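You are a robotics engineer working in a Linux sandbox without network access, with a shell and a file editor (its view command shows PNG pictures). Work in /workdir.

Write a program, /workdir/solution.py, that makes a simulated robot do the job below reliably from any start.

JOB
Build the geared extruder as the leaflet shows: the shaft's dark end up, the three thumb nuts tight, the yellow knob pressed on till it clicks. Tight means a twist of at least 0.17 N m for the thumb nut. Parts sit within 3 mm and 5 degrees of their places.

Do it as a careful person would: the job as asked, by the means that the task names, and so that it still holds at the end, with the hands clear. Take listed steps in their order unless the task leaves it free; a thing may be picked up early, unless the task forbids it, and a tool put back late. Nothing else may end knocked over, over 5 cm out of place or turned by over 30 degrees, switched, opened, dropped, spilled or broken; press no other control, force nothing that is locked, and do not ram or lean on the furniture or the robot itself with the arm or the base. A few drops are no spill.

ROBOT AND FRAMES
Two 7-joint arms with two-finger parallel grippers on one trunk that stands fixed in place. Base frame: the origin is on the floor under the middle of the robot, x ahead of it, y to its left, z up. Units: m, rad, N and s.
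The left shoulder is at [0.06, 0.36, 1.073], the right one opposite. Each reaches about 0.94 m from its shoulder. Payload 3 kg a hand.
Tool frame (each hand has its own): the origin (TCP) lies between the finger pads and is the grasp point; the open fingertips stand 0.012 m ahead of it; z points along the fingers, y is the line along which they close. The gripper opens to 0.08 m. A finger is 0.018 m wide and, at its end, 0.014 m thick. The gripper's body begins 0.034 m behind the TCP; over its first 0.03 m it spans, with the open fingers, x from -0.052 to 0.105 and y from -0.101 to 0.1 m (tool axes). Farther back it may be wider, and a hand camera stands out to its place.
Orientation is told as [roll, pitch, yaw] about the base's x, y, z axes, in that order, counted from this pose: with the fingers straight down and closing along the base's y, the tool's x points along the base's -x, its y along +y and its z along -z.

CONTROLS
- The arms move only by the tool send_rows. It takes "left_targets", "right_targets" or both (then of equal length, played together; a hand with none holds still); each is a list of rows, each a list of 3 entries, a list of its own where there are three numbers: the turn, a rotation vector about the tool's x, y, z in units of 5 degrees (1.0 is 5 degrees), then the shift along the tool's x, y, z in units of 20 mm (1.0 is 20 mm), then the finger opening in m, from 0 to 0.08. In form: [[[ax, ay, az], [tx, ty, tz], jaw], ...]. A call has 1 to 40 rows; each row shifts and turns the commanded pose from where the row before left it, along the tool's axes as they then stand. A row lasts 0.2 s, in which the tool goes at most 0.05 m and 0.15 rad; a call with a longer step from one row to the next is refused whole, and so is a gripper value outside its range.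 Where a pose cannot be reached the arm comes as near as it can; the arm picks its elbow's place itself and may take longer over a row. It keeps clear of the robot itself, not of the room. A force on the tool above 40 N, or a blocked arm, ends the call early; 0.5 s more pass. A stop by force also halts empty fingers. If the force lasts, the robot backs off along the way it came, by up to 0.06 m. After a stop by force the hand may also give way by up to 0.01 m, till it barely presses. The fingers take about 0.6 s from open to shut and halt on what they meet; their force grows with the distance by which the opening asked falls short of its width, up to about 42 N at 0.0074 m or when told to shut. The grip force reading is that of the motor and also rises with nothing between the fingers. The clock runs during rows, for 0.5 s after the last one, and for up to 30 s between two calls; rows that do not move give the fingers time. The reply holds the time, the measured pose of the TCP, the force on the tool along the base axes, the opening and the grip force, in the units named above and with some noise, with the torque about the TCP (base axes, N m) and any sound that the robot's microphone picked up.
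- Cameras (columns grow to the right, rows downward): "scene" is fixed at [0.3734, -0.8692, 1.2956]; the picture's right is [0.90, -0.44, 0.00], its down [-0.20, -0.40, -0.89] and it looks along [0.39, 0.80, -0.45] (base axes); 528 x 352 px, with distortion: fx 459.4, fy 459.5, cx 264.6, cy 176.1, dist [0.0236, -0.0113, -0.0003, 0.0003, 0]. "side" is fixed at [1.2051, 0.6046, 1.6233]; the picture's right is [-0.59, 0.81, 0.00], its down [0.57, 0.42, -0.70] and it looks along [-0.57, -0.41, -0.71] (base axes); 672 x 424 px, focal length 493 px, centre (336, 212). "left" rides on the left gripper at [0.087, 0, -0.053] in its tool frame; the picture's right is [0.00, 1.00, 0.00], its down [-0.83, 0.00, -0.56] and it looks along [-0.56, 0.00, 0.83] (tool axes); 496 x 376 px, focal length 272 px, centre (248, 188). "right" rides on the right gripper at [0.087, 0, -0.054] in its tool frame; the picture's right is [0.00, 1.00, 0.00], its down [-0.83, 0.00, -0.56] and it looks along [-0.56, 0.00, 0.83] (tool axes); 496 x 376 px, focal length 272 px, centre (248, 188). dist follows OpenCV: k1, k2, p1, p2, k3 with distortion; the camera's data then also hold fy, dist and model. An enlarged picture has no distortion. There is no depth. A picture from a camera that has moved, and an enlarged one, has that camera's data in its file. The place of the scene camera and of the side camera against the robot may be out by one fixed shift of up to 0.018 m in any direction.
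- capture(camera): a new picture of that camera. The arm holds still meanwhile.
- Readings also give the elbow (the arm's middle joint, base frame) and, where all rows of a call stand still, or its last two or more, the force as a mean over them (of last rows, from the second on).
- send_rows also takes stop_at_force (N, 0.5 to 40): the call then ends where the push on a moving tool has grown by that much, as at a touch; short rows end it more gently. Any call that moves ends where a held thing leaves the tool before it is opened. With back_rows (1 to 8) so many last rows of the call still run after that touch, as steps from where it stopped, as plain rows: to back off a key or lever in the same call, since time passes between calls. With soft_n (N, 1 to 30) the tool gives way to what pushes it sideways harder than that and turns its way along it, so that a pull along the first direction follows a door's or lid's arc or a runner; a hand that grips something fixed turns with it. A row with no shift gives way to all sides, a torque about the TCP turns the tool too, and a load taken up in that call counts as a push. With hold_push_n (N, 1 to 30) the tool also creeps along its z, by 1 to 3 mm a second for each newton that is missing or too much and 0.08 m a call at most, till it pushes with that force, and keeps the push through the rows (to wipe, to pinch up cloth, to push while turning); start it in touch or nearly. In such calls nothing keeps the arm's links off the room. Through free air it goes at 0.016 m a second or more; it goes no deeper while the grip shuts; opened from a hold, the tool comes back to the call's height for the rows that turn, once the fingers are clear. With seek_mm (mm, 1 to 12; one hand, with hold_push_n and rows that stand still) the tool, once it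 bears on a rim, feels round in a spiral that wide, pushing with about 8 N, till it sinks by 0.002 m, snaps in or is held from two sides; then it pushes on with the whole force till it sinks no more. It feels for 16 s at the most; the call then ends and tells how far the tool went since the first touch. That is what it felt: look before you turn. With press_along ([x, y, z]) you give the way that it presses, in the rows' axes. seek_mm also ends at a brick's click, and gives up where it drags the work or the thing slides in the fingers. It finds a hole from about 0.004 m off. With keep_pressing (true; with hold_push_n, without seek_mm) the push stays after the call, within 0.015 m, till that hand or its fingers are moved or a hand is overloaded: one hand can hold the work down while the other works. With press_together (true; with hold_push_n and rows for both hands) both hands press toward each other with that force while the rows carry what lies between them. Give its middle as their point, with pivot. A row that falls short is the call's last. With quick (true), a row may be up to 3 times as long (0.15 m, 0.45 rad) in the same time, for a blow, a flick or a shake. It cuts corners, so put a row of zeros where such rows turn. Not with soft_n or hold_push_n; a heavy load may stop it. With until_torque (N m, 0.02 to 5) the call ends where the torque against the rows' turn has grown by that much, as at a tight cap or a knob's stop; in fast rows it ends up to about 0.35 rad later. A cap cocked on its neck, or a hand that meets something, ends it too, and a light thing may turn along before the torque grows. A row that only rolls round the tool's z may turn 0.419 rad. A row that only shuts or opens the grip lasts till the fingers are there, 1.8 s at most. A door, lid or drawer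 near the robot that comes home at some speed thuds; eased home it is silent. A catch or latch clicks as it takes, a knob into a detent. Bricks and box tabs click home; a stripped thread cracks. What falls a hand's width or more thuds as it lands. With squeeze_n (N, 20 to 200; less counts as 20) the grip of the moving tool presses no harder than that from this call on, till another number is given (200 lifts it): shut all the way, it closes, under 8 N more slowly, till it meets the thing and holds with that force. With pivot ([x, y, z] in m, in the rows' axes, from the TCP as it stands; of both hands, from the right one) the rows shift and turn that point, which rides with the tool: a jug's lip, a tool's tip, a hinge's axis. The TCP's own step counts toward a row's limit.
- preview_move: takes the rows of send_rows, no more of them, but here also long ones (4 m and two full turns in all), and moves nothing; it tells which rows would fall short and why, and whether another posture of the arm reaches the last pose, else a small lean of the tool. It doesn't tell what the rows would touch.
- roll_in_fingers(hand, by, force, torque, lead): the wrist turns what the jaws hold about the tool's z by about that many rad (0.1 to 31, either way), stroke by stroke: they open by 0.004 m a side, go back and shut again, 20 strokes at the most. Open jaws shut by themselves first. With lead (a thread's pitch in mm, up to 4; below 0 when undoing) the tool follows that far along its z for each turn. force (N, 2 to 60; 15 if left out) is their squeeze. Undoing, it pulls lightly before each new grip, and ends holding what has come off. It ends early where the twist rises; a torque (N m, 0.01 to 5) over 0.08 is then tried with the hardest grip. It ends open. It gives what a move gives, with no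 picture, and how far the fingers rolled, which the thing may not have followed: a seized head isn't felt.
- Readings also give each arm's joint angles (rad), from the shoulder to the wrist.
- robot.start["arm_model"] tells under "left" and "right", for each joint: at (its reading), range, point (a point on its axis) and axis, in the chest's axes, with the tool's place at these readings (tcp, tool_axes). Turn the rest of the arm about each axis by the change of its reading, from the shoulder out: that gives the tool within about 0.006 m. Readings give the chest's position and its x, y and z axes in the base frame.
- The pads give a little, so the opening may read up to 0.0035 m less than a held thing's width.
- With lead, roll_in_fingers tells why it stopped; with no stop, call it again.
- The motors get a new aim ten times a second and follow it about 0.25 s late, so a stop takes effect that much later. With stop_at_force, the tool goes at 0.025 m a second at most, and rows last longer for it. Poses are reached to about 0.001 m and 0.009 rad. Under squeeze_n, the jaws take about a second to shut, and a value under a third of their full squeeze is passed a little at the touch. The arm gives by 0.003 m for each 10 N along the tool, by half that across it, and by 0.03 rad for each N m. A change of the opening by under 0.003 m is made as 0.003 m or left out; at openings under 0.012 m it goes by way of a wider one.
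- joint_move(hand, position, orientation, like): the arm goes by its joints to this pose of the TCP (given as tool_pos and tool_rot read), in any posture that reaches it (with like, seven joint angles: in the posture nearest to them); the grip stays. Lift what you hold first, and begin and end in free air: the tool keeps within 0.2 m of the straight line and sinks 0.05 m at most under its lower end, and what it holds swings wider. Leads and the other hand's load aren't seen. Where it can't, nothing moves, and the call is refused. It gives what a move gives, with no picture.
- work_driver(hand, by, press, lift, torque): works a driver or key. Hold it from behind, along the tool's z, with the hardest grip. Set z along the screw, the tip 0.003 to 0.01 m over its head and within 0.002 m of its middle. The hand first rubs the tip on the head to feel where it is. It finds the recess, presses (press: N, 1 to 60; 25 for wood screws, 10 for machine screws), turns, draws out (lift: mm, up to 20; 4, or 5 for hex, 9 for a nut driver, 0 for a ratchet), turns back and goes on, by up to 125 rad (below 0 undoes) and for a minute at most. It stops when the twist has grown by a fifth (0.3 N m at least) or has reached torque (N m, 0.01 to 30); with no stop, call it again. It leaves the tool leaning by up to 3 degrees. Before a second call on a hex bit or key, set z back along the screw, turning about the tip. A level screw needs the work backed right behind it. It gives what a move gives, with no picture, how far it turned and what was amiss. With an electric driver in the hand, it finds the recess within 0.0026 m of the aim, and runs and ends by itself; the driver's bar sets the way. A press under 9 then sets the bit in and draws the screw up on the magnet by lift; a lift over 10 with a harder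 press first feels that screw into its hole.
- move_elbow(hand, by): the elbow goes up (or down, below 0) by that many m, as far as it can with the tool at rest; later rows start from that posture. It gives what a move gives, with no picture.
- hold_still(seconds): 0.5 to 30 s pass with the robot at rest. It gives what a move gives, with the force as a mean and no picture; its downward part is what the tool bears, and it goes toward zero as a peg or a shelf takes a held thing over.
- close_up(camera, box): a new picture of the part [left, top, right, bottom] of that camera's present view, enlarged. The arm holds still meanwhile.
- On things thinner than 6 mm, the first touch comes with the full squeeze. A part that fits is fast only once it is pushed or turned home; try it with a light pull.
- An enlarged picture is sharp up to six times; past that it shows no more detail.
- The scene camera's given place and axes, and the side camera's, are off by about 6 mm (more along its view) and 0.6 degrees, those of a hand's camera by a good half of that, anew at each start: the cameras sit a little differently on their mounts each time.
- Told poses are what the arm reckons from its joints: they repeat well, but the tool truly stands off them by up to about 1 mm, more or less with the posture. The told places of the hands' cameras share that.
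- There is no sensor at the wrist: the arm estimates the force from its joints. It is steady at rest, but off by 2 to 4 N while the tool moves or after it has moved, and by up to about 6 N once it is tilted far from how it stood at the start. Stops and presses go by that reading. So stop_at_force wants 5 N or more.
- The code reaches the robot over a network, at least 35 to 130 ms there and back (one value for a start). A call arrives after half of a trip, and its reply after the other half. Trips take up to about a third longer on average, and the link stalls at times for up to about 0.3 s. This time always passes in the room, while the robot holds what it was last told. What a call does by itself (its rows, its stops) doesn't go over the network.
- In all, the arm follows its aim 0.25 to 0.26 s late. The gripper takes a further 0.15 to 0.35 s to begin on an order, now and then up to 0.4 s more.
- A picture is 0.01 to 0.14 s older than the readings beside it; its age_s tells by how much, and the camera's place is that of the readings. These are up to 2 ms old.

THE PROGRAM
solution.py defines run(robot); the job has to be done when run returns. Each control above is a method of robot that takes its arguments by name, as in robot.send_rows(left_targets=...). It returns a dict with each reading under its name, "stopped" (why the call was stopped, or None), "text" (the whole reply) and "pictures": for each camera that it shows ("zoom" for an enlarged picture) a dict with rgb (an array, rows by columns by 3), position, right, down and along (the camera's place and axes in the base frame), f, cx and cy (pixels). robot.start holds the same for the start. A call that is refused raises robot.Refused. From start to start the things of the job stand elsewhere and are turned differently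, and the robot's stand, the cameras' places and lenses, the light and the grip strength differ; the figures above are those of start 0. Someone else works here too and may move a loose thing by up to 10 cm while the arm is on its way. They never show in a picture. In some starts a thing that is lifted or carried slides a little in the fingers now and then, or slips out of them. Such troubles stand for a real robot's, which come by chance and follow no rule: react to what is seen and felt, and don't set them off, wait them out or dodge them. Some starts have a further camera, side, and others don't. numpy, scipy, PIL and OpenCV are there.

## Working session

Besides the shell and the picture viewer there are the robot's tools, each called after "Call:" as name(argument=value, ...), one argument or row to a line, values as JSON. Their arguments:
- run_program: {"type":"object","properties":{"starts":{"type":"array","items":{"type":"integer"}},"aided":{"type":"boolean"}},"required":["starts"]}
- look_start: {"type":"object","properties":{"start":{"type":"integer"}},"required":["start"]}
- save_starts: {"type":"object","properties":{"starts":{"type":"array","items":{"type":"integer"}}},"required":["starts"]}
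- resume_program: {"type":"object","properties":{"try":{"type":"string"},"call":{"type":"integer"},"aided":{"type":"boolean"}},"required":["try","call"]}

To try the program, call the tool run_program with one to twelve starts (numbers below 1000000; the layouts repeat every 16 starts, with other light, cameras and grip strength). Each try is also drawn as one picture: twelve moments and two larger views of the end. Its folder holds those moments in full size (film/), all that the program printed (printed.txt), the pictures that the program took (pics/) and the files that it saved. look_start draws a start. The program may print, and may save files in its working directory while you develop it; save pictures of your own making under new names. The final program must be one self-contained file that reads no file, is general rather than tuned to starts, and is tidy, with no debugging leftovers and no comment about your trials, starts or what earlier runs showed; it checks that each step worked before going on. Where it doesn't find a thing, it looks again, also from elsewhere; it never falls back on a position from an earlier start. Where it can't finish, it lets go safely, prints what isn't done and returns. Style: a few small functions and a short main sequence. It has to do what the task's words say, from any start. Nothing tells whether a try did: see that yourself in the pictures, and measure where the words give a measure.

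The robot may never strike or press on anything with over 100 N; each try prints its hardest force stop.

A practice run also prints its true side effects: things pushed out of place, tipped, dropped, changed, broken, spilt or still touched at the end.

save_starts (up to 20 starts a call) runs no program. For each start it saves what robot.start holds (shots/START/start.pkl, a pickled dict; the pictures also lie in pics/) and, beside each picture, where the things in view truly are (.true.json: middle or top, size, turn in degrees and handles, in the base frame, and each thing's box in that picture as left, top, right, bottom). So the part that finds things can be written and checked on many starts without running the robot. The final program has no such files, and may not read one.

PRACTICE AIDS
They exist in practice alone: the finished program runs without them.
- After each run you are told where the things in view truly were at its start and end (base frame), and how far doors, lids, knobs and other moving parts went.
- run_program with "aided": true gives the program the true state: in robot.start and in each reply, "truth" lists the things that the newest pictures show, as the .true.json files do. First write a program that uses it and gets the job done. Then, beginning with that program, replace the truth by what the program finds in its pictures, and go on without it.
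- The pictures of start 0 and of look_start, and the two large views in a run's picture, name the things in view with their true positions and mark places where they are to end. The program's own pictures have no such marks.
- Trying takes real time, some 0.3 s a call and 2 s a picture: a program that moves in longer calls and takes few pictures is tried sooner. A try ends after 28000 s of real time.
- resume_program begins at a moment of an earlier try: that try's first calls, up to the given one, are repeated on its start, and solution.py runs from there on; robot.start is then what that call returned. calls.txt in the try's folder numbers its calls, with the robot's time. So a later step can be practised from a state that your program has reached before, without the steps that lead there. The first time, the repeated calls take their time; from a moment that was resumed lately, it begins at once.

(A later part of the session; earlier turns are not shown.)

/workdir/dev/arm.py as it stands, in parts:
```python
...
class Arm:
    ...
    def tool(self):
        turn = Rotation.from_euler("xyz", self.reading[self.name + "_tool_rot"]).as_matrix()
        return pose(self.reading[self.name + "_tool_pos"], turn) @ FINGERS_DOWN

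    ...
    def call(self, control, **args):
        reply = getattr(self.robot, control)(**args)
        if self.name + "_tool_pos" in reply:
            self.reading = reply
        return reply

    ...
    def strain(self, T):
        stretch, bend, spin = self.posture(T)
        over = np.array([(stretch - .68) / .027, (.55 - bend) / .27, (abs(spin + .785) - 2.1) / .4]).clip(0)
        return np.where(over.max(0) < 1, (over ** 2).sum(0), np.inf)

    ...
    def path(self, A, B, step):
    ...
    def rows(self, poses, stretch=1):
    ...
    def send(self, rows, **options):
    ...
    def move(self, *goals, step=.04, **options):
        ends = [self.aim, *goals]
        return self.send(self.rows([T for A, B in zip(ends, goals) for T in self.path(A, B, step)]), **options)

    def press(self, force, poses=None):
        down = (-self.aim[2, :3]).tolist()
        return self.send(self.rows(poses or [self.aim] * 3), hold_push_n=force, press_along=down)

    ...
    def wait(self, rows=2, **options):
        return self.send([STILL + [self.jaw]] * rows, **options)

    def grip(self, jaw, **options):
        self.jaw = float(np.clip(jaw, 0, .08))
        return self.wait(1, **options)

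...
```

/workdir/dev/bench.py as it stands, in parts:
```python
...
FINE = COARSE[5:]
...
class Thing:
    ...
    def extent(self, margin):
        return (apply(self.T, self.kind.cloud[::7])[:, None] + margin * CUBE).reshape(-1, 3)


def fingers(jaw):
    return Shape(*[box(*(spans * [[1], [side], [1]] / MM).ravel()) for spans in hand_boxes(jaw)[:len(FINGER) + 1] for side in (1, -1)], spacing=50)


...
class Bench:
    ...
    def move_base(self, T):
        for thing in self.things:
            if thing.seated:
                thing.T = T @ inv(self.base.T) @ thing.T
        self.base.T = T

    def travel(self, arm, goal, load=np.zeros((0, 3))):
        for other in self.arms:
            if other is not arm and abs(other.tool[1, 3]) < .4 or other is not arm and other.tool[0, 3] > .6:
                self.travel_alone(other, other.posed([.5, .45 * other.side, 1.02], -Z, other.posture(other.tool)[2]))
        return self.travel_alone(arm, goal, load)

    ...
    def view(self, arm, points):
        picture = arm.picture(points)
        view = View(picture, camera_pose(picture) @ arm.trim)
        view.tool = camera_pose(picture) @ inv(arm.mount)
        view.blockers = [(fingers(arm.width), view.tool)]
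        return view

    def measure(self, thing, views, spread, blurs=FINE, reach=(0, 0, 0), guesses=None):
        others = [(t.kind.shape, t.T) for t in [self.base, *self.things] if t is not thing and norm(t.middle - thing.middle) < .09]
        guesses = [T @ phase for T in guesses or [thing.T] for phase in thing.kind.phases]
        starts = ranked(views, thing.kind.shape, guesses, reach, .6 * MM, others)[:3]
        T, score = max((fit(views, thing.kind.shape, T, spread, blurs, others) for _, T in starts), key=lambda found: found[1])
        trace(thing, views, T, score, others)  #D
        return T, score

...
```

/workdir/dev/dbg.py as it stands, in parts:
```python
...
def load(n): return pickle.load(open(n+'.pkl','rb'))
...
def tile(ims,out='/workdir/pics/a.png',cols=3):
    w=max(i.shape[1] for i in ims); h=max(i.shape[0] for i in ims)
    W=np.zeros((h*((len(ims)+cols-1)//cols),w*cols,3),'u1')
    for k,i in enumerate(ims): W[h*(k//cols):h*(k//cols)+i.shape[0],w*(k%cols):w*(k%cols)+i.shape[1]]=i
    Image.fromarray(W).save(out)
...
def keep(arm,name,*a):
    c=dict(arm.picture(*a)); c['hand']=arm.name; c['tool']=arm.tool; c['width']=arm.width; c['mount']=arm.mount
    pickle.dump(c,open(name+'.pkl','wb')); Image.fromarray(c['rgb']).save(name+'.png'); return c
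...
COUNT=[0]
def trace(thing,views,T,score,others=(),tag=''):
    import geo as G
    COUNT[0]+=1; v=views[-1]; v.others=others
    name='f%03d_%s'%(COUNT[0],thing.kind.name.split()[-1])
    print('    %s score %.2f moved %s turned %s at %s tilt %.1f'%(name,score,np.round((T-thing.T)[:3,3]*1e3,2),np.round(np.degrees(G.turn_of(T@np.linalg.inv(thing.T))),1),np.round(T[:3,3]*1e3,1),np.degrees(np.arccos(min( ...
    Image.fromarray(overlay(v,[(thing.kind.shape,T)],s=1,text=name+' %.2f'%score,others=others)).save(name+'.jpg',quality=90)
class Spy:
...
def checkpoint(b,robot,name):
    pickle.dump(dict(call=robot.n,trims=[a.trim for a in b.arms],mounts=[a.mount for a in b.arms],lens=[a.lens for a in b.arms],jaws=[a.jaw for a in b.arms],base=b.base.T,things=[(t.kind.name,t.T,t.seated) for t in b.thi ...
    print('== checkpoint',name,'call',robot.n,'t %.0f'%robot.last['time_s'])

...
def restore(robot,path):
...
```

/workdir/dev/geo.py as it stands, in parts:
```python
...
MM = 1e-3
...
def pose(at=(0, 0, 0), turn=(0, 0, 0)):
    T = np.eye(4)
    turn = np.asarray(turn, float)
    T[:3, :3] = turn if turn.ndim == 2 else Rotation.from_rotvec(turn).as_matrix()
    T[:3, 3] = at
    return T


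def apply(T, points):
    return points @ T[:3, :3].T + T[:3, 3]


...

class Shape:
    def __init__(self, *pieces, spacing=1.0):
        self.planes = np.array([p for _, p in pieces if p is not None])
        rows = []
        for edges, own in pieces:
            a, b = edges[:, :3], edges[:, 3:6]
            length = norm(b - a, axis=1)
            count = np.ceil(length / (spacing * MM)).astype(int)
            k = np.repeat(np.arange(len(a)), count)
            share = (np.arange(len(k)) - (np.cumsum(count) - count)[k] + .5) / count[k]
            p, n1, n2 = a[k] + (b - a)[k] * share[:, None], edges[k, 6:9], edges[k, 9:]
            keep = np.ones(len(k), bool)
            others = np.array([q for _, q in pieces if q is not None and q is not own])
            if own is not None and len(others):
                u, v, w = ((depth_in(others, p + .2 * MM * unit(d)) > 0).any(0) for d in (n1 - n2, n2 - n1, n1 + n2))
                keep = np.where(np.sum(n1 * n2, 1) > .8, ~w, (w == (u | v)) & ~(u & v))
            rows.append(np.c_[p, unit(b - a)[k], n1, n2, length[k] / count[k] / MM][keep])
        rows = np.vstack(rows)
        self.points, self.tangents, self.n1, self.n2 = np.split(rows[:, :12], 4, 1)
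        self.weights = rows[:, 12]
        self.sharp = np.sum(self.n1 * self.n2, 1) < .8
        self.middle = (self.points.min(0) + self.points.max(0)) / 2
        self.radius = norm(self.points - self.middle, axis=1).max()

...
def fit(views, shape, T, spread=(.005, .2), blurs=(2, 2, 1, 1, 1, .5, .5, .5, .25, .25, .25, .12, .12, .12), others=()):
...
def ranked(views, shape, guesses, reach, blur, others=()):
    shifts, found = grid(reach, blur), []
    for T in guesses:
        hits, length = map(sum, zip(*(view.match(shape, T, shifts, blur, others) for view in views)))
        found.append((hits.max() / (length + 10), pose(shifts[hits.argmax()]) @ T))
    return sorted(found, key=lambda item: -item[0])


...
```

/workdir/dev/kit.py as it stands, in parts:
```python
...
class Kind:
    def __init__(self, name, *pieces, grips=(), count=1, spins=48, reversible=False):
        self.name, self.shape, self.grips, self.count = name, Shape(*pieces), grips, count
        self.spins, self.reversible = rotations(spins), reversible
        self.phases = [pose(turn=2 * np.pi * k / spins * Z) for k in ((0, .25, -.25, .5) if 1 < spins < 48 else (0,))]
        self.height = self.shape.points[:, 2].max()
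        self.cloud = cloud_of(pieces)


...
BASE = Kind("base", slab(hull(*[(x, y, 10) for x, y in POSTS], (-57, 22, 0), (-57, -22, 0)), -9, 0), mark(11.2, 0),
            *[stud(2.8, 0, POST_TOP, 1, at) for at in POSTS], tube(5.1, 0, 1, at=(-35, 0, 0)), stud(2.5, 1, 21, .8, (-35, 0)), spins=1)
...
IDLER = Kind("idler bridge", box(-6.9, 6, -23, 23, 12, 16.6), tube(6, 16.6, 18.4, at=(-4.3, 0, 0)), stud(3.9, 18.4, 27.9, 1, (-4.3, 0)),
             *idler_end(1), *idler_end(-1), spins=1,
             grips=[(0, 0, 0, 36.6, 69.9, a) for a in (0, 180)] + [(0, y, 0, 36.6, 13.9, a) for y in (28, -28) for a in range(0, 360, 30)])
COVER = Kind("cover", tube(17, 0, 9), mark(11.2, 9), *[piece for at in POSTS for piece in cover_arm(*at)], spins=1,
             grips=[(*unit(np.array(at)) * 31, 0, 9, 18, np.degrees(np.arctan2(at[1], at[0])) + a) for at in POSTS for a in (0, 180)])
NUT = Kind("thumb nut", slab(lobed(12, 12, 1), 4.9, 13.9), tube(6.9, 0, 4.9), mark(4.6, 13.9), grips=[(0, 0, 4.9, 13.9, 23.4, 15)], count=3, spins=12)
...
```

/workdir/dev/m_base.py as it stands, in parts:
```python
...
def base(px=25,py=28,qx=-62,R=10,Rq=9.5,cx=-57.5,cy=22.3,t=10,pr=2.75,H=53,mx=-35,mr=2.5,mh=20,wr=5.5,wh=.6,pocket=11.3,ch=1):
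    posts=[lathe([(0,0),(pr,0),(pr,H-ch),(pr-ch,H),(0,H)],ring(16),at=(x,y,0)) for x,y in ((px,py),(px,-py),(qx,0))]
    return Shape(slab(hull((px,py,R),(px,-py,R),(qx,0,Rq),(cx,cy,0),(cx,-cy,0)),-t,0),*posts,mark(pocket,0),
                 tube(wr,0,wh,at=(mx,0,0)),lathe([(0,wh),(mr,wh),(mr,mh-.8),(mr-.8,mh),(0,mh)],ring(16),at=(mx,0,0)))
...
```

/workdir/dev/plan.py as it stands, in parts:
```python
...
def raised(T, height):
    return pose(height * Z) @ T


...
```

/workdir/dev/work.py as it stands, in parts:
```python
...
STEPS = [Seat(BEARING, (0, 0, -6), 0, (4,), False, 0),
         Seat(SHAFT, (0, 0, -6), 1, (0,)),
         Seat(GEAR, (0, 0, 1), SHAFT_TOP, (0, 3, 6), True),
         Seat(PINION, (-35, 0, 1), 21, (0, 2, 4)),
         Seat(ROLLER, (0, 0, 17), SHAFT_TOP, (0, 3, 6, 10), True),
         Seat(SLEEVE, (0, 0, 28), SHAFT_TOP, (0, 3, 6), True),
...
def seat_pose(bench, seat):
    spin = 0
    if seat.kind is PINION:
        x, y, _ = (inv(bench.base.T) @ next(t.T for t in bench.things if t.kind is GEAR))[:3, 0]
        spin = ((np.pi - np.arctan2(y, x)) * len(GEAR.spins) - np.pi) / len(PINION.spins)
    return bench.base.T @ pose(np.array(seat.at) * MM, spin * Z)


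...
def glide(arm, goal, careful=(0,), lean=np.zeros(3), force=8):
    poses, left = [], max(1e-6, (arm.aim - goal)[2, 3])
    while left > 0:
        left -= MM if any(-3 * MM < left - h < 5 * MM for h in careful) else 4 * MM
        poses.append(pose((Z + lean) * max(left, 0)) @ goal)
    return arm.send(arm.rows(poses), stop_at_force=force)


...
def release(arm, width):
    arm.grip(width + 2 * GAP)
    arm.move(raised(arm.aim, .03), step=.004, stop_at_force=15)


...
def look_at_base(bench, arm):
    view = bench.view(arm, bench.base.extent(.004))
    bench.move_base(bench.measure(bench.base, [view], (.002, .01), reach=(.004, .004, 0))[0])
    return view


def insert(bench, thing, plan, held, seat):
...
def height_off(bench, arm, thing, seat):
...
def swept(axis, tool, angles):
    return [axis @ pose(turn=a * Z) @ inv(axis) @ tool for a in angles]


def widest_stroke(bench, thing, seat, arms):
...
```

Call:
resume_program(
  try="019_start10",
  call=222,
)

```text
start 10: the program ran to its end; ended at 456 s after 29 calls; force stops 0; side effects: extruder nut2 is still touched; picture: runs/021_start10/film.png
truly, at the start (base frame, m): sealed bearing middle [0.745, 0.075, 0.758], turned -90.0 degrees; sealed bearing middle [0.745, 0.135, 0.758], turned -90.0 degrees; sealed bearing middle [0.745, 0.195, 0.758], turned -90.0 degrees; drive shaft middle [0.745, 0.255, 0.78], turned -90.0 degrees; large gear middle [0.695, -0.046, 0.757], turned 84.0 degrees; pinion middle [0.8, 0.142, 0.758], turned 72.0 degrees; brass drive roller middle [0.706, 0.258, 0.754], turned -112.0 degrees; nylon sleeve middle [0.855, 0.245, 0.759], turned -90.0 degrees; idler bridge middle [0.692, -0.164, 0.767], turned -8.0 degrees; long spacer middle [0.774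, -0.243, 0.767], turned 71.0 degrees; bearing cover middle [0.835, -0.274, 0.763], turned -90.0 degrees; thumb nut middle [0.793, -0.437, 0.747], turned -127.0 degrees; thumb nut middle [0.866, -0.413, 0.749], turned -102.0 degrees; thumb nut middle [0.725, -0.356, 0.756], turned 118.0 degrees; feed knob middle [0.77, -0.302, 0.757], turned -93.0 degrees
truly, at the end (base frame, m): sealed bearing middle [0.795, -0.065, 0.796], turned -74.0 degrees; sealed bearing middle [0.795, -0.085, 0.828], turned 0.0 degrees; sealed bearing middle [0.795, -0.065, 0.841], turned 8.0 degrees; drive shaft middle [0.795, -0.065, 0.823], turned -37.0 degrees; large gear middle [0.795, -0.065, 0.807], turned 93.0 degrees; pinion middle [0.796, -0.03, 0.808], turned -21.0 degrees; brass drive roller middle [0.795, -0.065, 0.821], turned 15.0 degrees; nylon sleeve middle [0.795, -0.066, 0.83], turned -161.0 degrees; idler bridge middle [0.795, -0.082, 0.816], turned -89.0 degrees; long spacer middle [0.794, -0.003, 0.816], turned -15.0 degrees; bearing cover middle [0.795, -0.047, 0.839], turned -90.0 degrees; thumb nut middle [0.793, -0.437, 0.747], turned -127.0 degrees; thumb nut middle [0.866, -0.414, 0.749], turned -103.0 degrees; thumb nut middle [0.824, -0.089, 0.857], turned 1.0 degrees; feed knob middle [0.77, -0.303, 0.757], turned -93.0 degrees; extruder base middle [0.795, -0.046, 0.8], turned -90.0 degrees
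```

```bash
cd /workdir; cat runs/021_start10/log.txt | cut -c1-220
```

```text
   start    [0. 0. 0.] [-0. -0. -0.] F [0.5, 0.7, 6.2] w 0.0204 c222 t406 
    [call 223 stopped: stopped in row 15 (left hand): force]
   shoved   [-0.7  1.1 -8.2] [ 0.  -0.5  0. ] F [-1.8, -0.2, 1.8] w 0.0204 c223 t409 
   rest     [-0.4  1.1 -8.2] [0.1 0.1 0.1] F [-0.4, -0.3, 1.3] w 0.0204 c224 t411 
   released [-1.6  0.8 21.3] [-0.   0.2  0.1] F [1.2, -1.3, -0.4] w 0.0253 c226 t414 
    f001_base score 0.77 moved [-0.22  0.23 -0.02] turned [0.1 0.1 0.1] at [795.7 -65.2 797.7] tilt 0.0
    f002_bearing score 0.71 moved [-0.01 -0.01  5.08] turned [-1.1 -1.3 -0.3] at [795.7 -65.3 842.4] tilt 1.7
   seated at [ 0.01 -0.01  5.08]
   push right cost 1.5 pitch -4
    f003_base score 0.65 moved [ 0.58  0.16 -0.21] turned [ 0.2 -0.2  0. ] at [796.3 -65.1 797.5] tilt 0.3
    [call 235 stopped: stopped in row 14 (right hand): force]
   pushed   [0.  0.1 1.6] [ 0.2 -0.3 -0.1] F [-1.4, 1.3, 3.3] w 0.0132 c235 t432 
    f004_base score 0.64 moved [-0.06 -0.06  0.01] turned [ 0.1 -0.1  0. ] at [796.3 -65.1 797.5] tilt 0.5
    f005_bearing score 0.83 moved [-0.12 -0.07 -0.03] turned [ 0.6 -2.1 -0.1] at [796.  -65.4 837.1] tilt 2.6
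   seated at [ 0.07 -0.12 -0.03]
== checkpoint 11 call 239 t 436
True right 1.2933786791724047 pitch -12 tcp [-2.49 -0.67 18.4 ]
    f006_nut score 0.58 moved [ 0.26 -0.79 -0.02] turned [-0.1 -0.1 -0.3] at [ 725.3 -356.8  749. ] tilt 0.1
   at grasp [-0.5  0.6  0.2] [-0.2 -0.1 -0.2] F [0.0, -0.1, 0.3] w 0.0331 c243 t444 
   lifted   [-0.6 -0.1 19.5] [-0.1 -0.  -0.2] F [0.2, 1.8, 0.2] w 0.023 c245 t447 
    f007_nut score 0.56 moved [ 0.25 -0.03 -0.15] turned [-0.1  0.1 -0.2] at [824.3 -89.2 872.8] tilt 0.3
   in hand [-0.2  -0.1   0.19] tool [ 1.8  -0.07 18.74]
    f008_base score 0.70 moved [-0.02 -0.17  0.49] turned [-0.3  0.2 -0.1] at [796.3 -65.3 798. ] tilt 0.1
== checkpoint 12 call 248 t 451
    [call 249 stopped: stopped in row 11 (right hand): force]
   down     [0.4 0.2 6. ] [0.2 0.1 0.3] F [-1.2, 2.1, 1.6] w 0.023 c249 t454 
time_s: 454.4
left_tool_pos: [0.502, 0.4506, 1.0209]
left_tool_rot: [0.0, 0.002, 0.021]
left_force: [-0.7, 0.8, -2.3]
left_wrist_torque: [-0.07, -0.22, -0.05]
left_width: 0.0553
left_grasp_force: 0.1
left_joint angles: [0.03, -0.23, -0.229, 2.457, -0.065, 0.911, -0.133]
left_elbow: [0.067, 0.3778, 1.3988]
right_tool_pos: [0.8226, -0.0894, 0.8684]
right_tool_rot: [0.004, -0.211, 0.273]
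right_force: [-1.2, 2.1, 1.6]
right_wrist_torque: [-0.36, -0.11, 0.06]
right_width: 0.023
right_grasp_force: 34.0
right_joint angles: [0.08, 1.03, 0.419, 1.119, -0.471, 0.864, 0.276]
right_elbow: [0.366, -0.301, 1.1711]
right joints allow a turn about the tool's z of: [2.094, -4.014]
chest position: [-0.0, 0.0001, 1.0731]
chest axes: [[1.0, 0.0, 0.0], [0.0, 1.0, 0.0], [0.0, 0.0, 1.0]]
stopped in row 11 (right hand): the force on the tool changed by as much as was asked; the commanded pose now lies on the row's line, as far along as the tool got
   rest     [0.4 0.2 6. ] [0.2 0.1 0.3] F [-1.3, 2.2, 1.5] w 0.023 c250 t456 
```

View /workdir/runs/021_start10/nut.png

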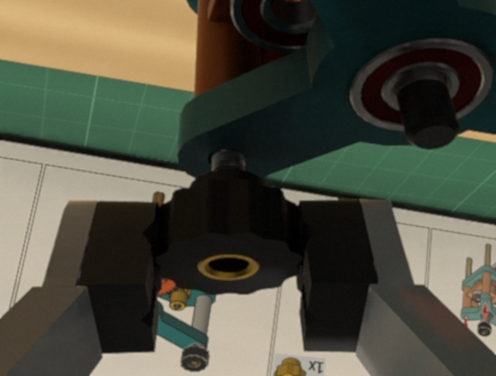

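```bash
cd /workdir; tail -2 runs/021_start10/calls.txt; cat > solution.py <<'E'
import sys,time; sys.path.insert(0,'/workdir/dev')
from dbg import *
from work import *
np.set_printoptions(precision=2,suppress=True,linewidth=150)
def run(robot):
    sys.stdout=open('log.txt','w',buffering=1)
    robot,b=restore(robot,'/workdir/runs/021_start10/ck_12.pkl'); robot.n=251
    held,goal,name=pickle.load(open('/workdir/runs/021_start10/nut.pkl','rb'))
    arm=b.arms[1]; arm.jaw=0; seat=STEPS[11]
    thing=[t for t in b.things if t.kind is NUT and t.seated][0]
    axis=pose(goal[:3,3])
    def log(tag):
        r=arm.reading; n=arm.tool@held; F=np.array(r[name+'_force']); Tq=np.array(r[name+'_wrist_torque'])+np.cross(arm.tool[:3,3]-goal[:3,3],F)
        print('%-8s'%tag,(n-goal)[:3,3]/MM,'yaw %.0f'%np.degrees(np.arctan2(arm.tool[1,1],arm.tool[0,1])),'F',F,'Tz %.3f %.3f'%(r[name+'_wrist_torque'][2],Tq[2]),'w',arm.width,'c%d t%.1f'%(robot.n,r['time_s']))
    angles=-np.radians(np.arange(0,200,5)); tools=np.array(swept(axis,arm.tool,angles)); print('strain',arm.strain(tools))
    n=np.argmin(np.r_[arm.strain(tools)<.8,False])-1
    arm.press(4); log('press')
    for k in range(0,n-3,4):
        arm.press(4,[pose((0,0,(arm.aim-tools[0])[2,3]))@T for T in tools[k+1:k+5]]); log('turn')
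    z=(arm.tool@held-goal)[2,3]
    arm.move(raised(arm.aim,.003)); log('ease')
    release(arm,.024); thing.T=raised(arm.tool@held,(goal-arm.tool@held)[2,3]+z)
    thing.T=height_off(b,arm,thing,seat); z=(thing.T-goal)[2,3]; thing.T=raised(thing.T,-z)
    arm,first,span,g=widest_stroke(b,thing,seat,b.arms); name=arm.name; G=g.tool
    print(name,np.degrees(span),'pitch %.0f'%np.degrees(np.arctan2(G[2,0],-G[2,2])),G[:3,3]/MM,g.cost)
    held=inv(G); goal=seat_pose(b,seat); axis=pose(goal[:3,3])
    arm.jaw=g.width+.007; b.travel(arm,raised(first,.03)); glide(arm,first); log('there')
    tools=swept(axis,first,-np.linspace(0,span,int(span/.14)+2))
    for s in range(16):
        arm.grip(0); log('grip%d'%s)
        st=arm.send(arm.rows(tools[1:]),until_torque=.12); log('turned')
        if st: arm.wait(3); log('still'); break
        arm.grip(g.width+.007)
        arm.send(arm.rows(tools[::-3]+[first]*3,3),quick=True); log('back')
        if s%4==0: keep(arm,'nut%d'%s,thing.extent(.015))
    pickle.dump((held,goal,arm.name,first,span),open('nut.pkl','wb')); checkpoint(b,robot,13)
E
```

```text
250 455.6 s send_rows
251 455.6 s close_up
```

Call:
resume_program(
  try="021_start10",
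  call=251,
)

```text
start 10: the program crashed; ended at 456 s after 0 calls; force stops 0; side effects: extruder nut2 is still touched; picture: runs/022_start10/film.png
truly, at the start (base frame, m): sealed bearing middle [0.745, 0.075, 0.758], turned -90.0 degrees; sealed bearing middle [0.745, 0.135, 0.758], turned -90.0 degrees; sealed bearing middle [0.745, 0.195, 0.758], turned -90.0 degrees; drive shaft middle [0.745, 0.255, 0.78], turned -90.0 degrees; large gear middle [0.695, -0.046, 0.757], turned 84.0 degrees; pinion middle [0.8, 0.142, 0.758], turned 72.0 degrees; brass drive roller middle [0.706, 0.258, 0.754], turned -112.0 degrees; nylon sleeve middle [0.855, 0.245, 0.759], turned -90.0 degrees; idler bridge middle [0.692, -0.164, 0.767], turned -8.0 degrees; long spacer middle [0.774, -0.243, 0.767], turned 71.0 degrees; bearing cover middle [0.835, -0.274, 0.763], turned -90.0 degrees; thumb nut middle [0.793, -0.437, 0.747], turned -127.0 degrees; thumb nut middle [0.866, -0.413, 0.749], turned -102.0 degrees; thumb nut middle [0.725, -0.356, 0.756], turned 118.0 degrees; feed knob middle [0.77, -0.302, 0.757], turned -93.0 degrees
truly, at the end (base frame, m): sealed bearing middle [0.795, -0.085, 0.828], turned 0.0 degrees; sealed bearing middle [0.795, -0.065, 0.841], turned 8.0 degrees; drive shaft middle [0.795, -0.065, 0.823], turned -37.0 degrees; large gear middle [0.795, -0.065, 0.807], turned 93.0 degrees; pinion middle [0.796, -0.03, 0.808], turned -21.0 degrees; brass drive roller middle [0.795, -0.065, 0.821], turned 15.0 degrees; nylon sleeve middle [0.795, -0.066, 0.83], turned -161.0 degrees; idler bridge middle [0.795, -0.082, 0.816], turned -89.0 degrees; long spacer middle [0.794, -0.003, 0.816], turned -15.0 degrees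; bearing cover middle [0.795, -0.047, 0.839], turned -90.0 degrees; thumb nut middle [0.793, -0.437, 0.747], turned -127.0 degrees; thumb nut middle [0.866, -0.414, 0.749], turned -103.0 degrees; thumb nut middle [0.824, -0.089, 0.857], turned 1.0 degrees; feed knob middle [0.77, -0.303, 0.757], turned -93.0 degrees; extruder base middle [0.795, -0.046, 0.8], turned -90.0 degrees; extruder kit board middle [0.805, -0.056, 0.752], turned -90.0 degrees
Traceback (most recent call last):
  File "solution.py", line 8, in run
    held,goal,name=pickle.load(open('/workdir/runs/021_start10/nut.pkl','rb'))
    ^^^^^^^^^^^^^^
ValueError: too many values to unpack (expected 3)
```

```bash
cd /workdir; cat runs/022_start10/log.txt | cut -c1-220
```

```text
(no output)
```

```bash
cd /workdir; python3 - <<'E'
s=open('solution.py').read()
s=s.replace("    held,goal,name=pickle.load(open('/workdir/runs/021_start10/nut.pkl','rb'))\n","")
s=s.replace("    axis=pose(goal[:3,3])\n    def log","    goal=thing.T; name='right'; held=inv(arm.tool)@pose([.0004,.0002,.006])@goal\n    axis=pose(goal[:3,3])\n    def log")
s=s.replace("open('nut.pkl','wb')","open('hold.pkl','wb')")
open('solution.py','w').write(s)
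E
```

```text
(no output)
```

Call:
resume_program(
  try="021_start10",
  call=251,
)

```text
start 10: the program ran to its end; ended at 516 s after 32 calls; force stops 0; side effects: extruder nut2 is still touched; picture: runs/023_start10/film.png
truly, at the start (base frame, m): sealed bearing middle [0.745, 0.075, 0.758], turned -90.0 degrees; sealed bearing middle [0.745, 0.135, 0.758], turned -90.0 degrees; sealed bearing middle [0.745, 0.195, 0.758], turned -90.0 degrees; drive shaft middle [0.745, 0.255, 0.78], turned -90.0 degrees; large gear middle [0.695, -0.046, 0.757], turned 84.0 degrees; pinion middle [0.8, 0.142, 0.758], turned 72.0 degrees; brass drive roller middle [0.706, 0.258, 0.754], turned -112.0 degrees; nylon sleeve middle [0.855, 0.245, 0.759], turned -90.0 degrees; idler bridge middle [0.692, -0.164, 0.767], turned -8.0 degrees; long spacer middle [0.774, -0.243, 0.767], turned 71.0 degrees; bearing cover middle [0.835, -0.274, 0.763], turned -90.0 degrees; thumb nut middle [0.793, -0.437, 0.747], turned -127.0 degrees; thumb nut middle [0.866, -0.413, 0.749], turned -102.0 degrees; thumb nut middle [0.725, -0.356, 0.756], turned 118.0 degrees; feed knob middle [0.77, -0.302, 0.757], turned -93.0 degrees
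truly, at the end (base frame, m): sealed bearing middle [0.794, -0.085, 0.828], turned 1.0 degrees; sealed bearing middle [0.793, -0.066, 0.842], turned 3.0 degrees; drive shaft middle [0.794, -0.066, 0.823], turned -43.0 degrees; large gear middle [0.793, -0.066, 0.808], turned 92.0 degrees; pinion middle [0.793, -0.031, 0.808], turned -13.0 degrees; brass drive roller middle [0.793, -0.066, 0.821], turned 12.0 degrees; idler bridge middle [0.794, -0.082, 0.816], turned -89.0 degrees; long spacer middle [0.793, -0.004, 0.816], turned -12.0 degrees; bearing cover middle [0.793, -0.047, 0.839], turned -89.0 degrees; thumb nut middle [0.793, -0.437, 0.747], turned -127.0 degrees; thumb nut middle [0.866, -0.415, 0.749], turned -103.0 degrees; thumb nut middle [0.822, -0.089, 0.856], turned -62.0 degrees; feed knob middle [0.77, -0.303, 0.757], turned -93.0 degrees; extruder base middle [0.793, -0.047, 0.8], turned -89.0 degrees; extruder kit board middle [0.805, -0.056, 0.752], turned -90.0 degrees; extruder leaflet middle [1.082, -0.057, 0.873], turned -93.0 degrees
```

```bash
cd /workdir; cat runs/023_start10/log.txt | cut -c1-220
```

```text
strain [0.   0.   0.   0.   0.01 0.03 0.06 0.11 0.18 0.28 0.41 0.57 0.78  inf  inf  inf  inf  inf  inf  inf  inf  inf  inf  inf  inf  inf  inf  inf  inf
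  inf  inf  inf  inf  inf  inf  inf  inf  inf  inf  inf]
press    [0.4 0.2 5.9] yaw 106 F [-2.2  1.9  4.4] Tz 0.070 0.065 w 0.023 c252 t456.9
turn     [ 0.49 -0.    5.9 ] yaw 85 F [-0.2 -1.8  4.6] Tz -0.010 -0.007 w 0.023 c253 t458.2
turn     [ 0.41 -0.29  5.9 ] yaw 65 F [ 0.2 -1.4  3.3] Tz 0.160 0.163 w 0.023 c254 t459.6
turn     [ 0.66 -0.38  5.7 ] yaw 46 F [ 0.2 -1.8  3.9] Tz 0.180 0.182 w 0.023 c255 t461.1
ease     [ 0.43 -0.    6.  ] yaw 46 F [ 1.4 -2.3  0. ] Tz 0.120 0.121 w 0.023 c256 t461.9
    f001_base score 0.59 moved [-1.19  1.72  1.44] turned [0.3 0.4 0.4] at [795.1 -63.6 799.4] tilt 0.3
    f002_nut score 0.59 moved [-0.47 -1.58  0.35] turned [ 2.7 -0.8  1.9] at [823.  -87.8 850.9] tilt 2.7
   seated at [ 0.44 -0.63  6.06]
right 119.99999999999999 pitch -8 [-1.67 -0.45 17.43] 0.9296967860781908
there    [-0.62  0.78  1.15] yaw 168 F [-0.7  1.1  0.4] Tz 0.190 0.188 w 0.03 c263 t474.1
grip0    [-0.32  0.58  1.25] yaw 168 F [1.  1.7 0.8] Tz 0.210 0.211 w 0.0228 c264 t475.2
turned   [ 0.57 -2.73  1.76] yaw 48 F [ 1.3 -4.3  1.9] Tz 0.150 0.157 w 0.0227 c265 t479.3
back     [-0.96  3.43 -1.36] yaw 168 F [1.2 0.7 0.7] Tz 0.270 0.268 w 0.0306 c267 t483.8
grip1    [-0.55  3.11 -1.16] yaw 168 F [2.4 2.5 0.4] Tz 0.270 0.266 w 0.0223 c269 t485.1
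turned   [ 0.63 -2.32  1.76] yaw 48 F [ 3.2 -1.9  1.4] Tz 0.190 0.195 w 0.0223 c270 t488.7
back     [-1.35  2.55 -1.46] yaw 168 F [-1.2  2.1 -1.1] Tz 0.130 0.126 w 0.0302 c272 t493.1
grip2    [-1.15  2.35 -1.26] yaw 168 F [1.4 1.6 0.8] Tz 0.130 0.128 w 0.0226 c273 t494.1
turned   [ 0.79 -1.28  2.08] yaw 48 F [ 1.  -2.8  1.3] Tz 0.140 0.143 w 0.0223 c274 t498.5
back     [-1.35  2.64 -2.24] yaw 168 F [-1.3  1.5  0.2] Tz 0.190 0.188 w 0.0302 c276 t502.5
grip3    [-0.61  1.73 -2.04] yaw 168 F [ 0.9 -1.   0.3] Tz 0.200 0.202 w 0.0223 c277 t503.5
turned   [ 0.29 -1.01  1.17] yaw 48 F [ 2.2 -1.   0.8] Tz 0.100 0.100 w 0.0223 c278 t508.0
back     [-0.81  0.11 -0.06] yaw 167 F [-0.2  1.9  0.5] Tz 0.080 0.077 w 0.0302 c280 t511.9
grip4    [-0.61  0.01  0.04] yaw 167 F [1.2 1.9 0.2] Tz 0.060 0.061 w 0.0224 c281 t512.9
    [call 282 stopped: stopped in row 5 (right hand): the torque grew by the amount asked]
turned   [ 0.24 -0.56  0.05] yaw 137 F [ 0.5  1.4 -0.6] Tz 0.210 0.209 w 0.0224 c282 t514.5
still    [ 0.24 -0.66  0.05] yaw 137 F [ 0.1  2.5 -0.4] Tz 0.190 0.186 w 0.0224 c283 t515.7
== checkpoint 13 call 283 t 516
```

```bash
cd /workdir; python3 - <<'E'
import sys; sys.path.insert(0,'dev')
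from dbg import *
ims=[np.array(Image.open('runs/023_start10/'+n).convert('RGB')) for n in ('f001_base.jpg','f002_nut.jpg')]+[np.array(Image.open('runs/023_start10/'+n).convert('RGB'))[::-1,::-1] for n in ('nut0.png',)]+[np.array(Image.open('runs/021_start10/f008_base.jpg'))]
tile([cv2.resize(i,None,fx=1.5,fy=1.5) for i in ims],cols=2)
E
```

```text
(no output)
```

View /workdir/pics/a.png

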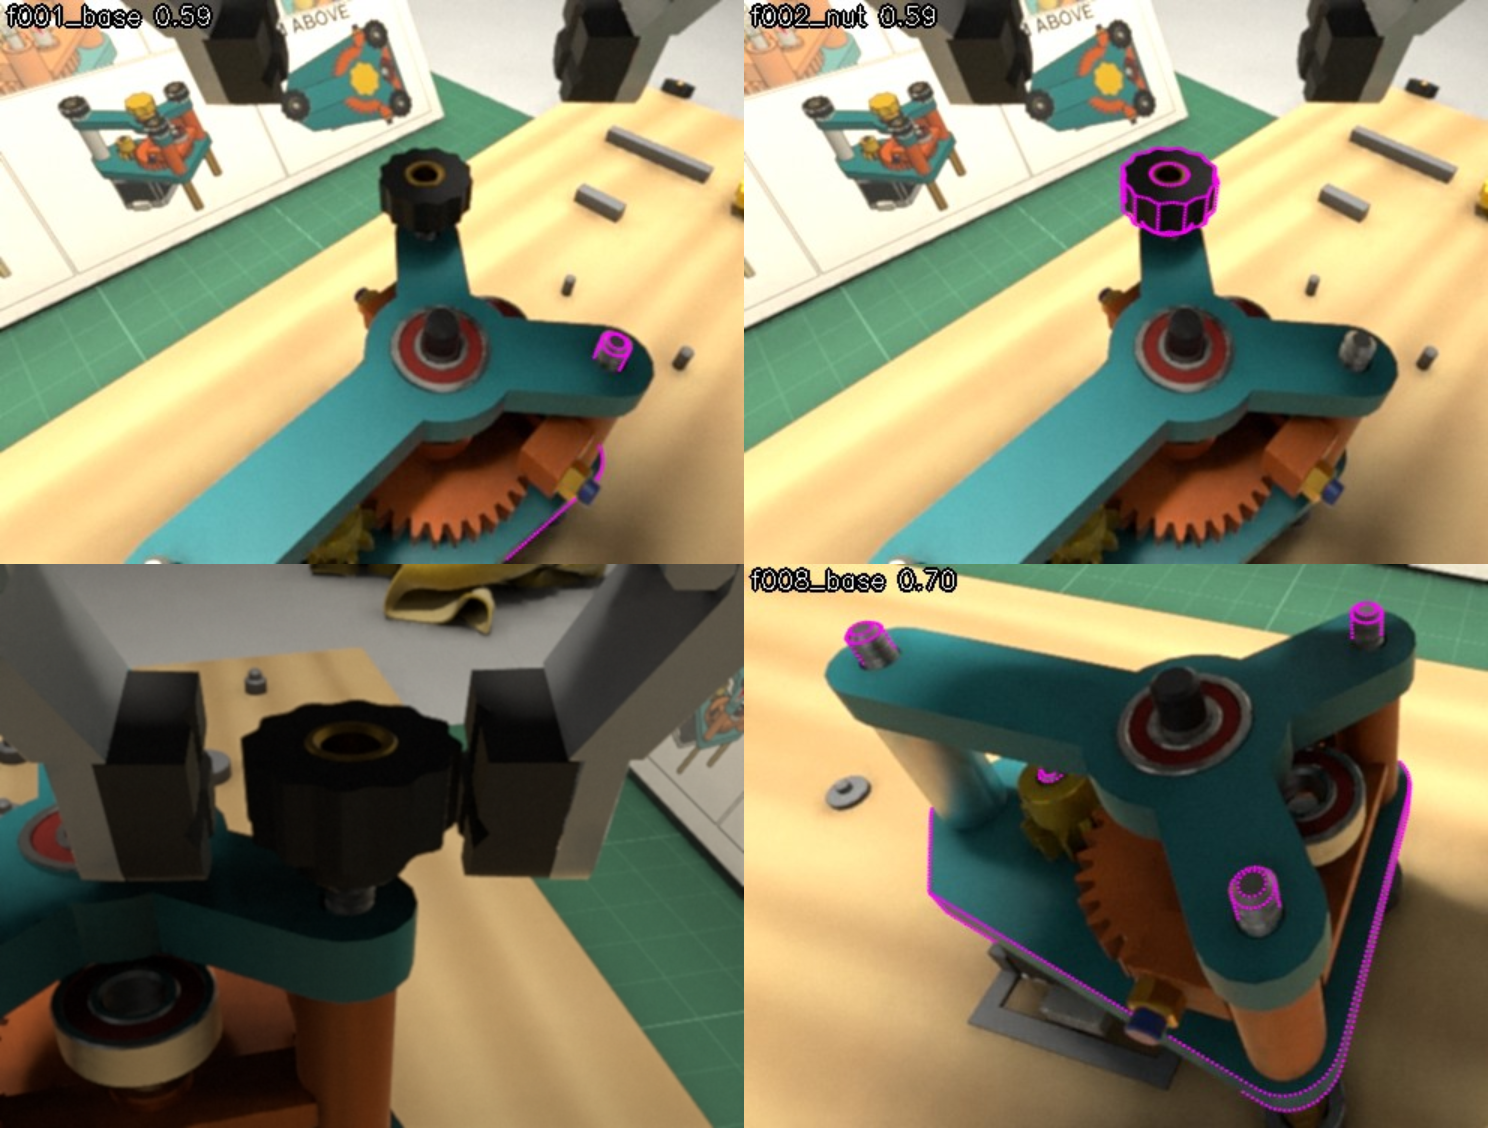

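```bash
cd /workdir; python3 - <<'E'
s=open('dev/geo.py').read()
s=s.replace('''class Shape:
    def __init__(self, *pieces, spacing=1.0):
        self.planes = np.array([p for _, p in pieces if p is not None])
        rows = []
''','''def shape_of(*pieces, spacing=1.0):
        rows = []
''')
s=s.replace('''        rows = np.vstack(rows)
        self.points, self.tangents''','''        return Shape(np.vstack(rows), np.array([p for _, p in pieces if p is not None]))


def joined(members):
    rows = [np.c_[apply(T, s.points), s.tangents @ T[:3, :3].T, s.n1 @ T[:3, :3].T, s.n2 @ T[:3, :3].T, s.weights] for s, T in members]
    return Shape(np.vstack(rows), np.vstack([s.planes @ inv(T) for s, T in members]))


class Shape:
    def __init__(self, rows, planes):
        self.planes = planes
        self.points, self.tangents''')
a=s.index('def shape_of'); b=s.index('def joined')
body=s[a:b].split('\n')
s=s[:a]+'\n'.join([body[0]]+[l[4:] if l.startswith('        ') else l for l in body[1:]])+s[b:]
open('dev/geo.py','w').write(s)
s=open('dev/kit.py').read().replace('Shape(*pieces)','shape_of(*pieces)'); open('dev/kit.py','w').write(s)
s=open('dev/bench.py').read().replace('return Shape(*[box','return shape_of(*[box'); open('dev/bench.py','w').write(s)
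s=open('dev/work.py').read()
s=s.replace('''    bench.move_base(bench.measure(bench.base, [view], (.002, .01), reach=(.004, .004, 0))[0])
''','''    base = bench.base.T
    whole = joined([(BASE.shape, np.eye(4))] + [(t.kind.shape, inv(base) @ t.T) for t in bench.things if t.seated and t.kind in (IDLER, COVER)])
    others = [(t.kind.shape, t.T) for t in bench.things if t.kind not in (IDLER, COVER) and norm(t.middle - bench.base.middle) < .09]
    T, score = fit([view], whole, ranked([view], whole, [base], (.005, .005, 0), .6 * MM, others)[0][1], (.002, .002, .001, .007, .007, .02), FINE, others)
    trace(bench.base, [view], T, score, others, whole)  #D
    bench.move_base(T)
''')
open('dev/work.py','w').write(s)
s=open('dev/dbg.py').read().replace("others=(),tag=''):","others=(),shape=None):").replace("[(thing.kind.shape,T)],s=1","[(shape or thing.kind.shape,T)],s=1"); open('dev/dbg.py','w').write(s)
E
sed -n '/^def shape_of/,/def hides/p' dev/geo.py
cat > solution.py <<'E'
import sys,time; sys.path.insert(0,'/workdir/dev')
from dbg import *
from work import *
np.set_printoptions(precision=2,suppress=True,linewidth=150)
def run(robot):
    sys.stdout=open('log.txt','w',buffering=1)
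    robot,b=restore(robot,'/workdir/runs/021_start10/ck_12.pkl'); robot.n=251
    arm=b.arms[1]; arm.jaw=0; seat=STEPS[11]
    thing=[t for t in b.things if t.kind is NUT and t.seated][0]
    goal=thing.T; name='right'; held=inv(arm.tool)@pose([.0004,.0002,.006])@goal
    axis=pose(goal[:3,3])
    def log(tag):
        r=arm.reading; n=arm.tool@held; F=np.array(r[name+'_force']); Tq=arm.tool[:3,:3].T@np.array(r[name+'_wrist_torque'])
        print('%-8s'%tag,(n-goal)[:3,3]/MM,'yaw %.0f'%np.degrees(np.arctan2(arm.tool[1,1],arm.tool[0,1])),'F',F,'Ttool',Tq,'w',arm.width,'c%d t%.1f'%(robot.n,r['time_s']),time.strftime('%X'))
    tools=swept(axis,arm.tool,-np.radians(np.arange(0,55,5)))
    arm.press(4,tools); log('turn')
    arm.move(raised(arm.aim,.003)); log('ease')
    release(arm,.024); thing.T=raised(arm.tool@held,(goal-arm.tool@held)[2,3]+.006)
    thing.T=height_off(b,arm,thing,seat); z=(thing.T-goal)[2,3]; thing.T=raised(thing.T,-z)
    arm,first,span,g=widest_stroke(b,thing,seat,b.arms); name=arm.name; G=g.tool; thing.T=raised(thing.T,z)
    print(name,np.degrees(span),'pitch %.0f'%np.degrees(np.arctan2(G[2,0],-G[2,2])),G[:3,3]/MM,g.cost)
    held=inv(G); goal=seat_pose(b,seat); axis=pose(goal[:3,3])
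    arm.jaw=g.width+.008; b.travel(arm,raised(first,.03)); glide(arm,first); arm.wait(2); log('there')
    send=lambda rows,**o: arm.call('send_rows',**{name+'_targets':rows},**o)['stopped']
    def look():
        v=b.view(arm,thing.extent(.008)); T,sc=b.measure(thing,[v],(.001,.001,.001,.01,.01,.2),reach=(0,0,.003)); thing.T=T
        print('   nut at',(T-goal)[:3,3]/MM); return T
    turned=0
    for s in range(24):
        if s%3==0 or z<.0012:
            T=look(); z=(T-goal)[2,3]; d=(T-axis)[:3,3]*(1,1,0); axis=pose(d)@axis; first=pose(d)@first
            print('   turned',np.degrees(turned)); checkpoint(b,robot,'s%d'%s); pickle.dump((held,goal,axis,first,span,g),open('hold%d.pkl'%s,'wb'))
            arm.aim=arm.tool
            if norm((arm.aim-first)[:3,3])>.0005: arm.move(first); log('centred')
            arm.aim=first
        if z<.0007: break
        tools=swept(axis,first,-np.linspace(0,span,int(span/.28)+2))
        arm.jaw=0.
        st=send([STILL+[0.]]+arm.rows(tools[1:],3),until_torque=.4,quick=True); log('turned'); turned+=span
        if st: arm.wait(3); log('still'); break
        arm.jaw=float(g.width+.008)
        send([STILL+[arm.jaw]]+arm.rows(tools[-2::-1],3),quick=True); log('back')
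    checkpoint(b,robot,13)
E
```

```text
def shape_of(*pieces, spacing=1.0):
    rows = []
    for edges, own in pieces:
        a, b = edges[:, :3], edges[:, 3:6]
        length = norm(b - a, axis=1)
        count = np.ceil(length / (spacing * MM)).astype(int)
        k = np.repeat(np.arange(len(a)), count)
        share = (np.arange(len(k)) - (np.cumsum(count) - count)[k] + .5) / count[k]
        p, n1, n2 = a[k] + (b - a)[k] * share[:, None], edges[k, 6:9], edges[k, 9:]
        keep = np.ones(len(k), bool)
        others = np.array([q for _, q in pieces if q is not None and q is not own])
        if own is not None and len(others):
            u, v, w = ((depth_in(others, p + .2 * MM * unit(d)) > 0).any(0) for d in (n1 - n2, n2 - n1, n1 + n2))
            keep = np.where(np.sum(n1 * n2, 1) > .8, ~w, (w == (u | v)) & ~(u & v))
        rows.append(np.c_[p, unit(b - a)[k], n1, n2, length[k] / count[k] / MM][keep])
    return Shape(np.vstack(rows), np.array([p for _, p in pieces if p is not None]))


def joined(members):
    rows = [np.c_[apply(T, s.points), s.tangents @ T[:3, :3].T, s.n1 @ T[:3, :3].T, s.n2 @ T[:3, :3].T, s.weights] for s, T in members]
    return Shape(np.vstack(rows), np.vstack([s.planes @ inv(T) for s, T in members]))


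class Shape:
    def __init__(self, rows, planes):
        self.planes = planes
        self.points, self.tangents, self.n1, self.n2 = np.split(rows[:, :12], 4, 1)
        self.weights = rows[:, 12]
        self.sharp = np.sum(self.n1 * self.n2, 1) < .8
        self.middle = (self.points.min(0) + self.points.max(0)) / 2
        self.radius = norm(self.points - self.middle, axis=1).max()

    def hides(self, points, eye, grow):
```

Call:
resume_program(
  try="021_start10",
  call=251,
)

```text
start 10: the program ran to its end; ended at 577 s after 58 calls; force stops 0; side effects: extruder nut2 is still touched; picture: runs/024_start10/film.png
truly, at the start (base frame, m): sealed bearing middle [0.745, 0.075, 0.758], turned -90.0 degrees; sealed bearing middle [0.745, 0.135, 0.758], turned -90.0 degrees; sealed bearing middle [0.745, 0.195, 0.758], turned -90.0 degrees; drive shaft middle [0.745, 0.255, 0.78], turned -90.0 degrees; large gear middle [0.695, -0.046, 0.757], turned 84.0 degrees; pinion middle [0.8, 0.142, 0.758], turned 72.0 degrees; brass drive roller middle [0.706, 0.258, 0.754], turned -112.0 degrees; nylon sleeve middle [0.855, 0.245, 0.759], turned -90.0 degrees; idler bridge middle [0.692, -0.164, 0.767], turned -8.0 degrees; long spacer middle [0.774, -0.243, 0.767], turned 71.0 degrees; bearing cover middle [0.835, -0.274, 0.763], turned -90.0 degrees; thumb nut middle [0.793, -0.437, 0.747], turned -127.0 degrees; thumb nut middle [0.866, -0.413, 0.749], turned -102.0 degrees; thumb nut middle [0.725, -0.356, 0.756], turned 118.0 degrees; feed knob middle [0.77, -0.302, 0.757], turned -93.0 degrees
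truly, at the end (base frame, m): sealed bearing middle [0.796, -0.085, 0.828], turned 2.0 degrees; sealed bearing middle [0.794, -0.066, 0.842], turned 7.0 degrees; drive shaft middle [0.794, -0.066, 0.823], turned -38.0 degrees; large gear middle [0.794, -0.065, 0.808], turned 96.0 degrees; pinion middle [0.793, -0.031, 0.808], turned -19.0 degrees; brass drive roller middle [0.794, -0.066, 0.821], turned 18.0 degrees; idler bridge middle [0.795, -0.082, 0.816], turned -88.0 degrees; long spacer middle [0.792, -0.003, 0.816], turned -13.0 degrees; bearing cover middle [0.793, -0.047, 0.839], turned -88.0 degrees; thumb nut middle [0.793, -0.437, 0.747], turned -127.0 degrees; thumb nut middle [0.866, -0.414, 0.749], turned -103.0 degrees; thumb nut middle [0.823, -0.088, 0.851], turned -13.0 degrees; feed knob middle [0.77, -0.302, 0.757], turned -93.0 degrees; extruder base middle [0.794, -0.046, 0.8], turned -88.0 degrees; extruder kit board middle [0.805, -0.055, 0.752], turned -90.0 degrees; extruder leaflet middle [1.082, -0.057, 0.873], turned -93.0 degrees
```

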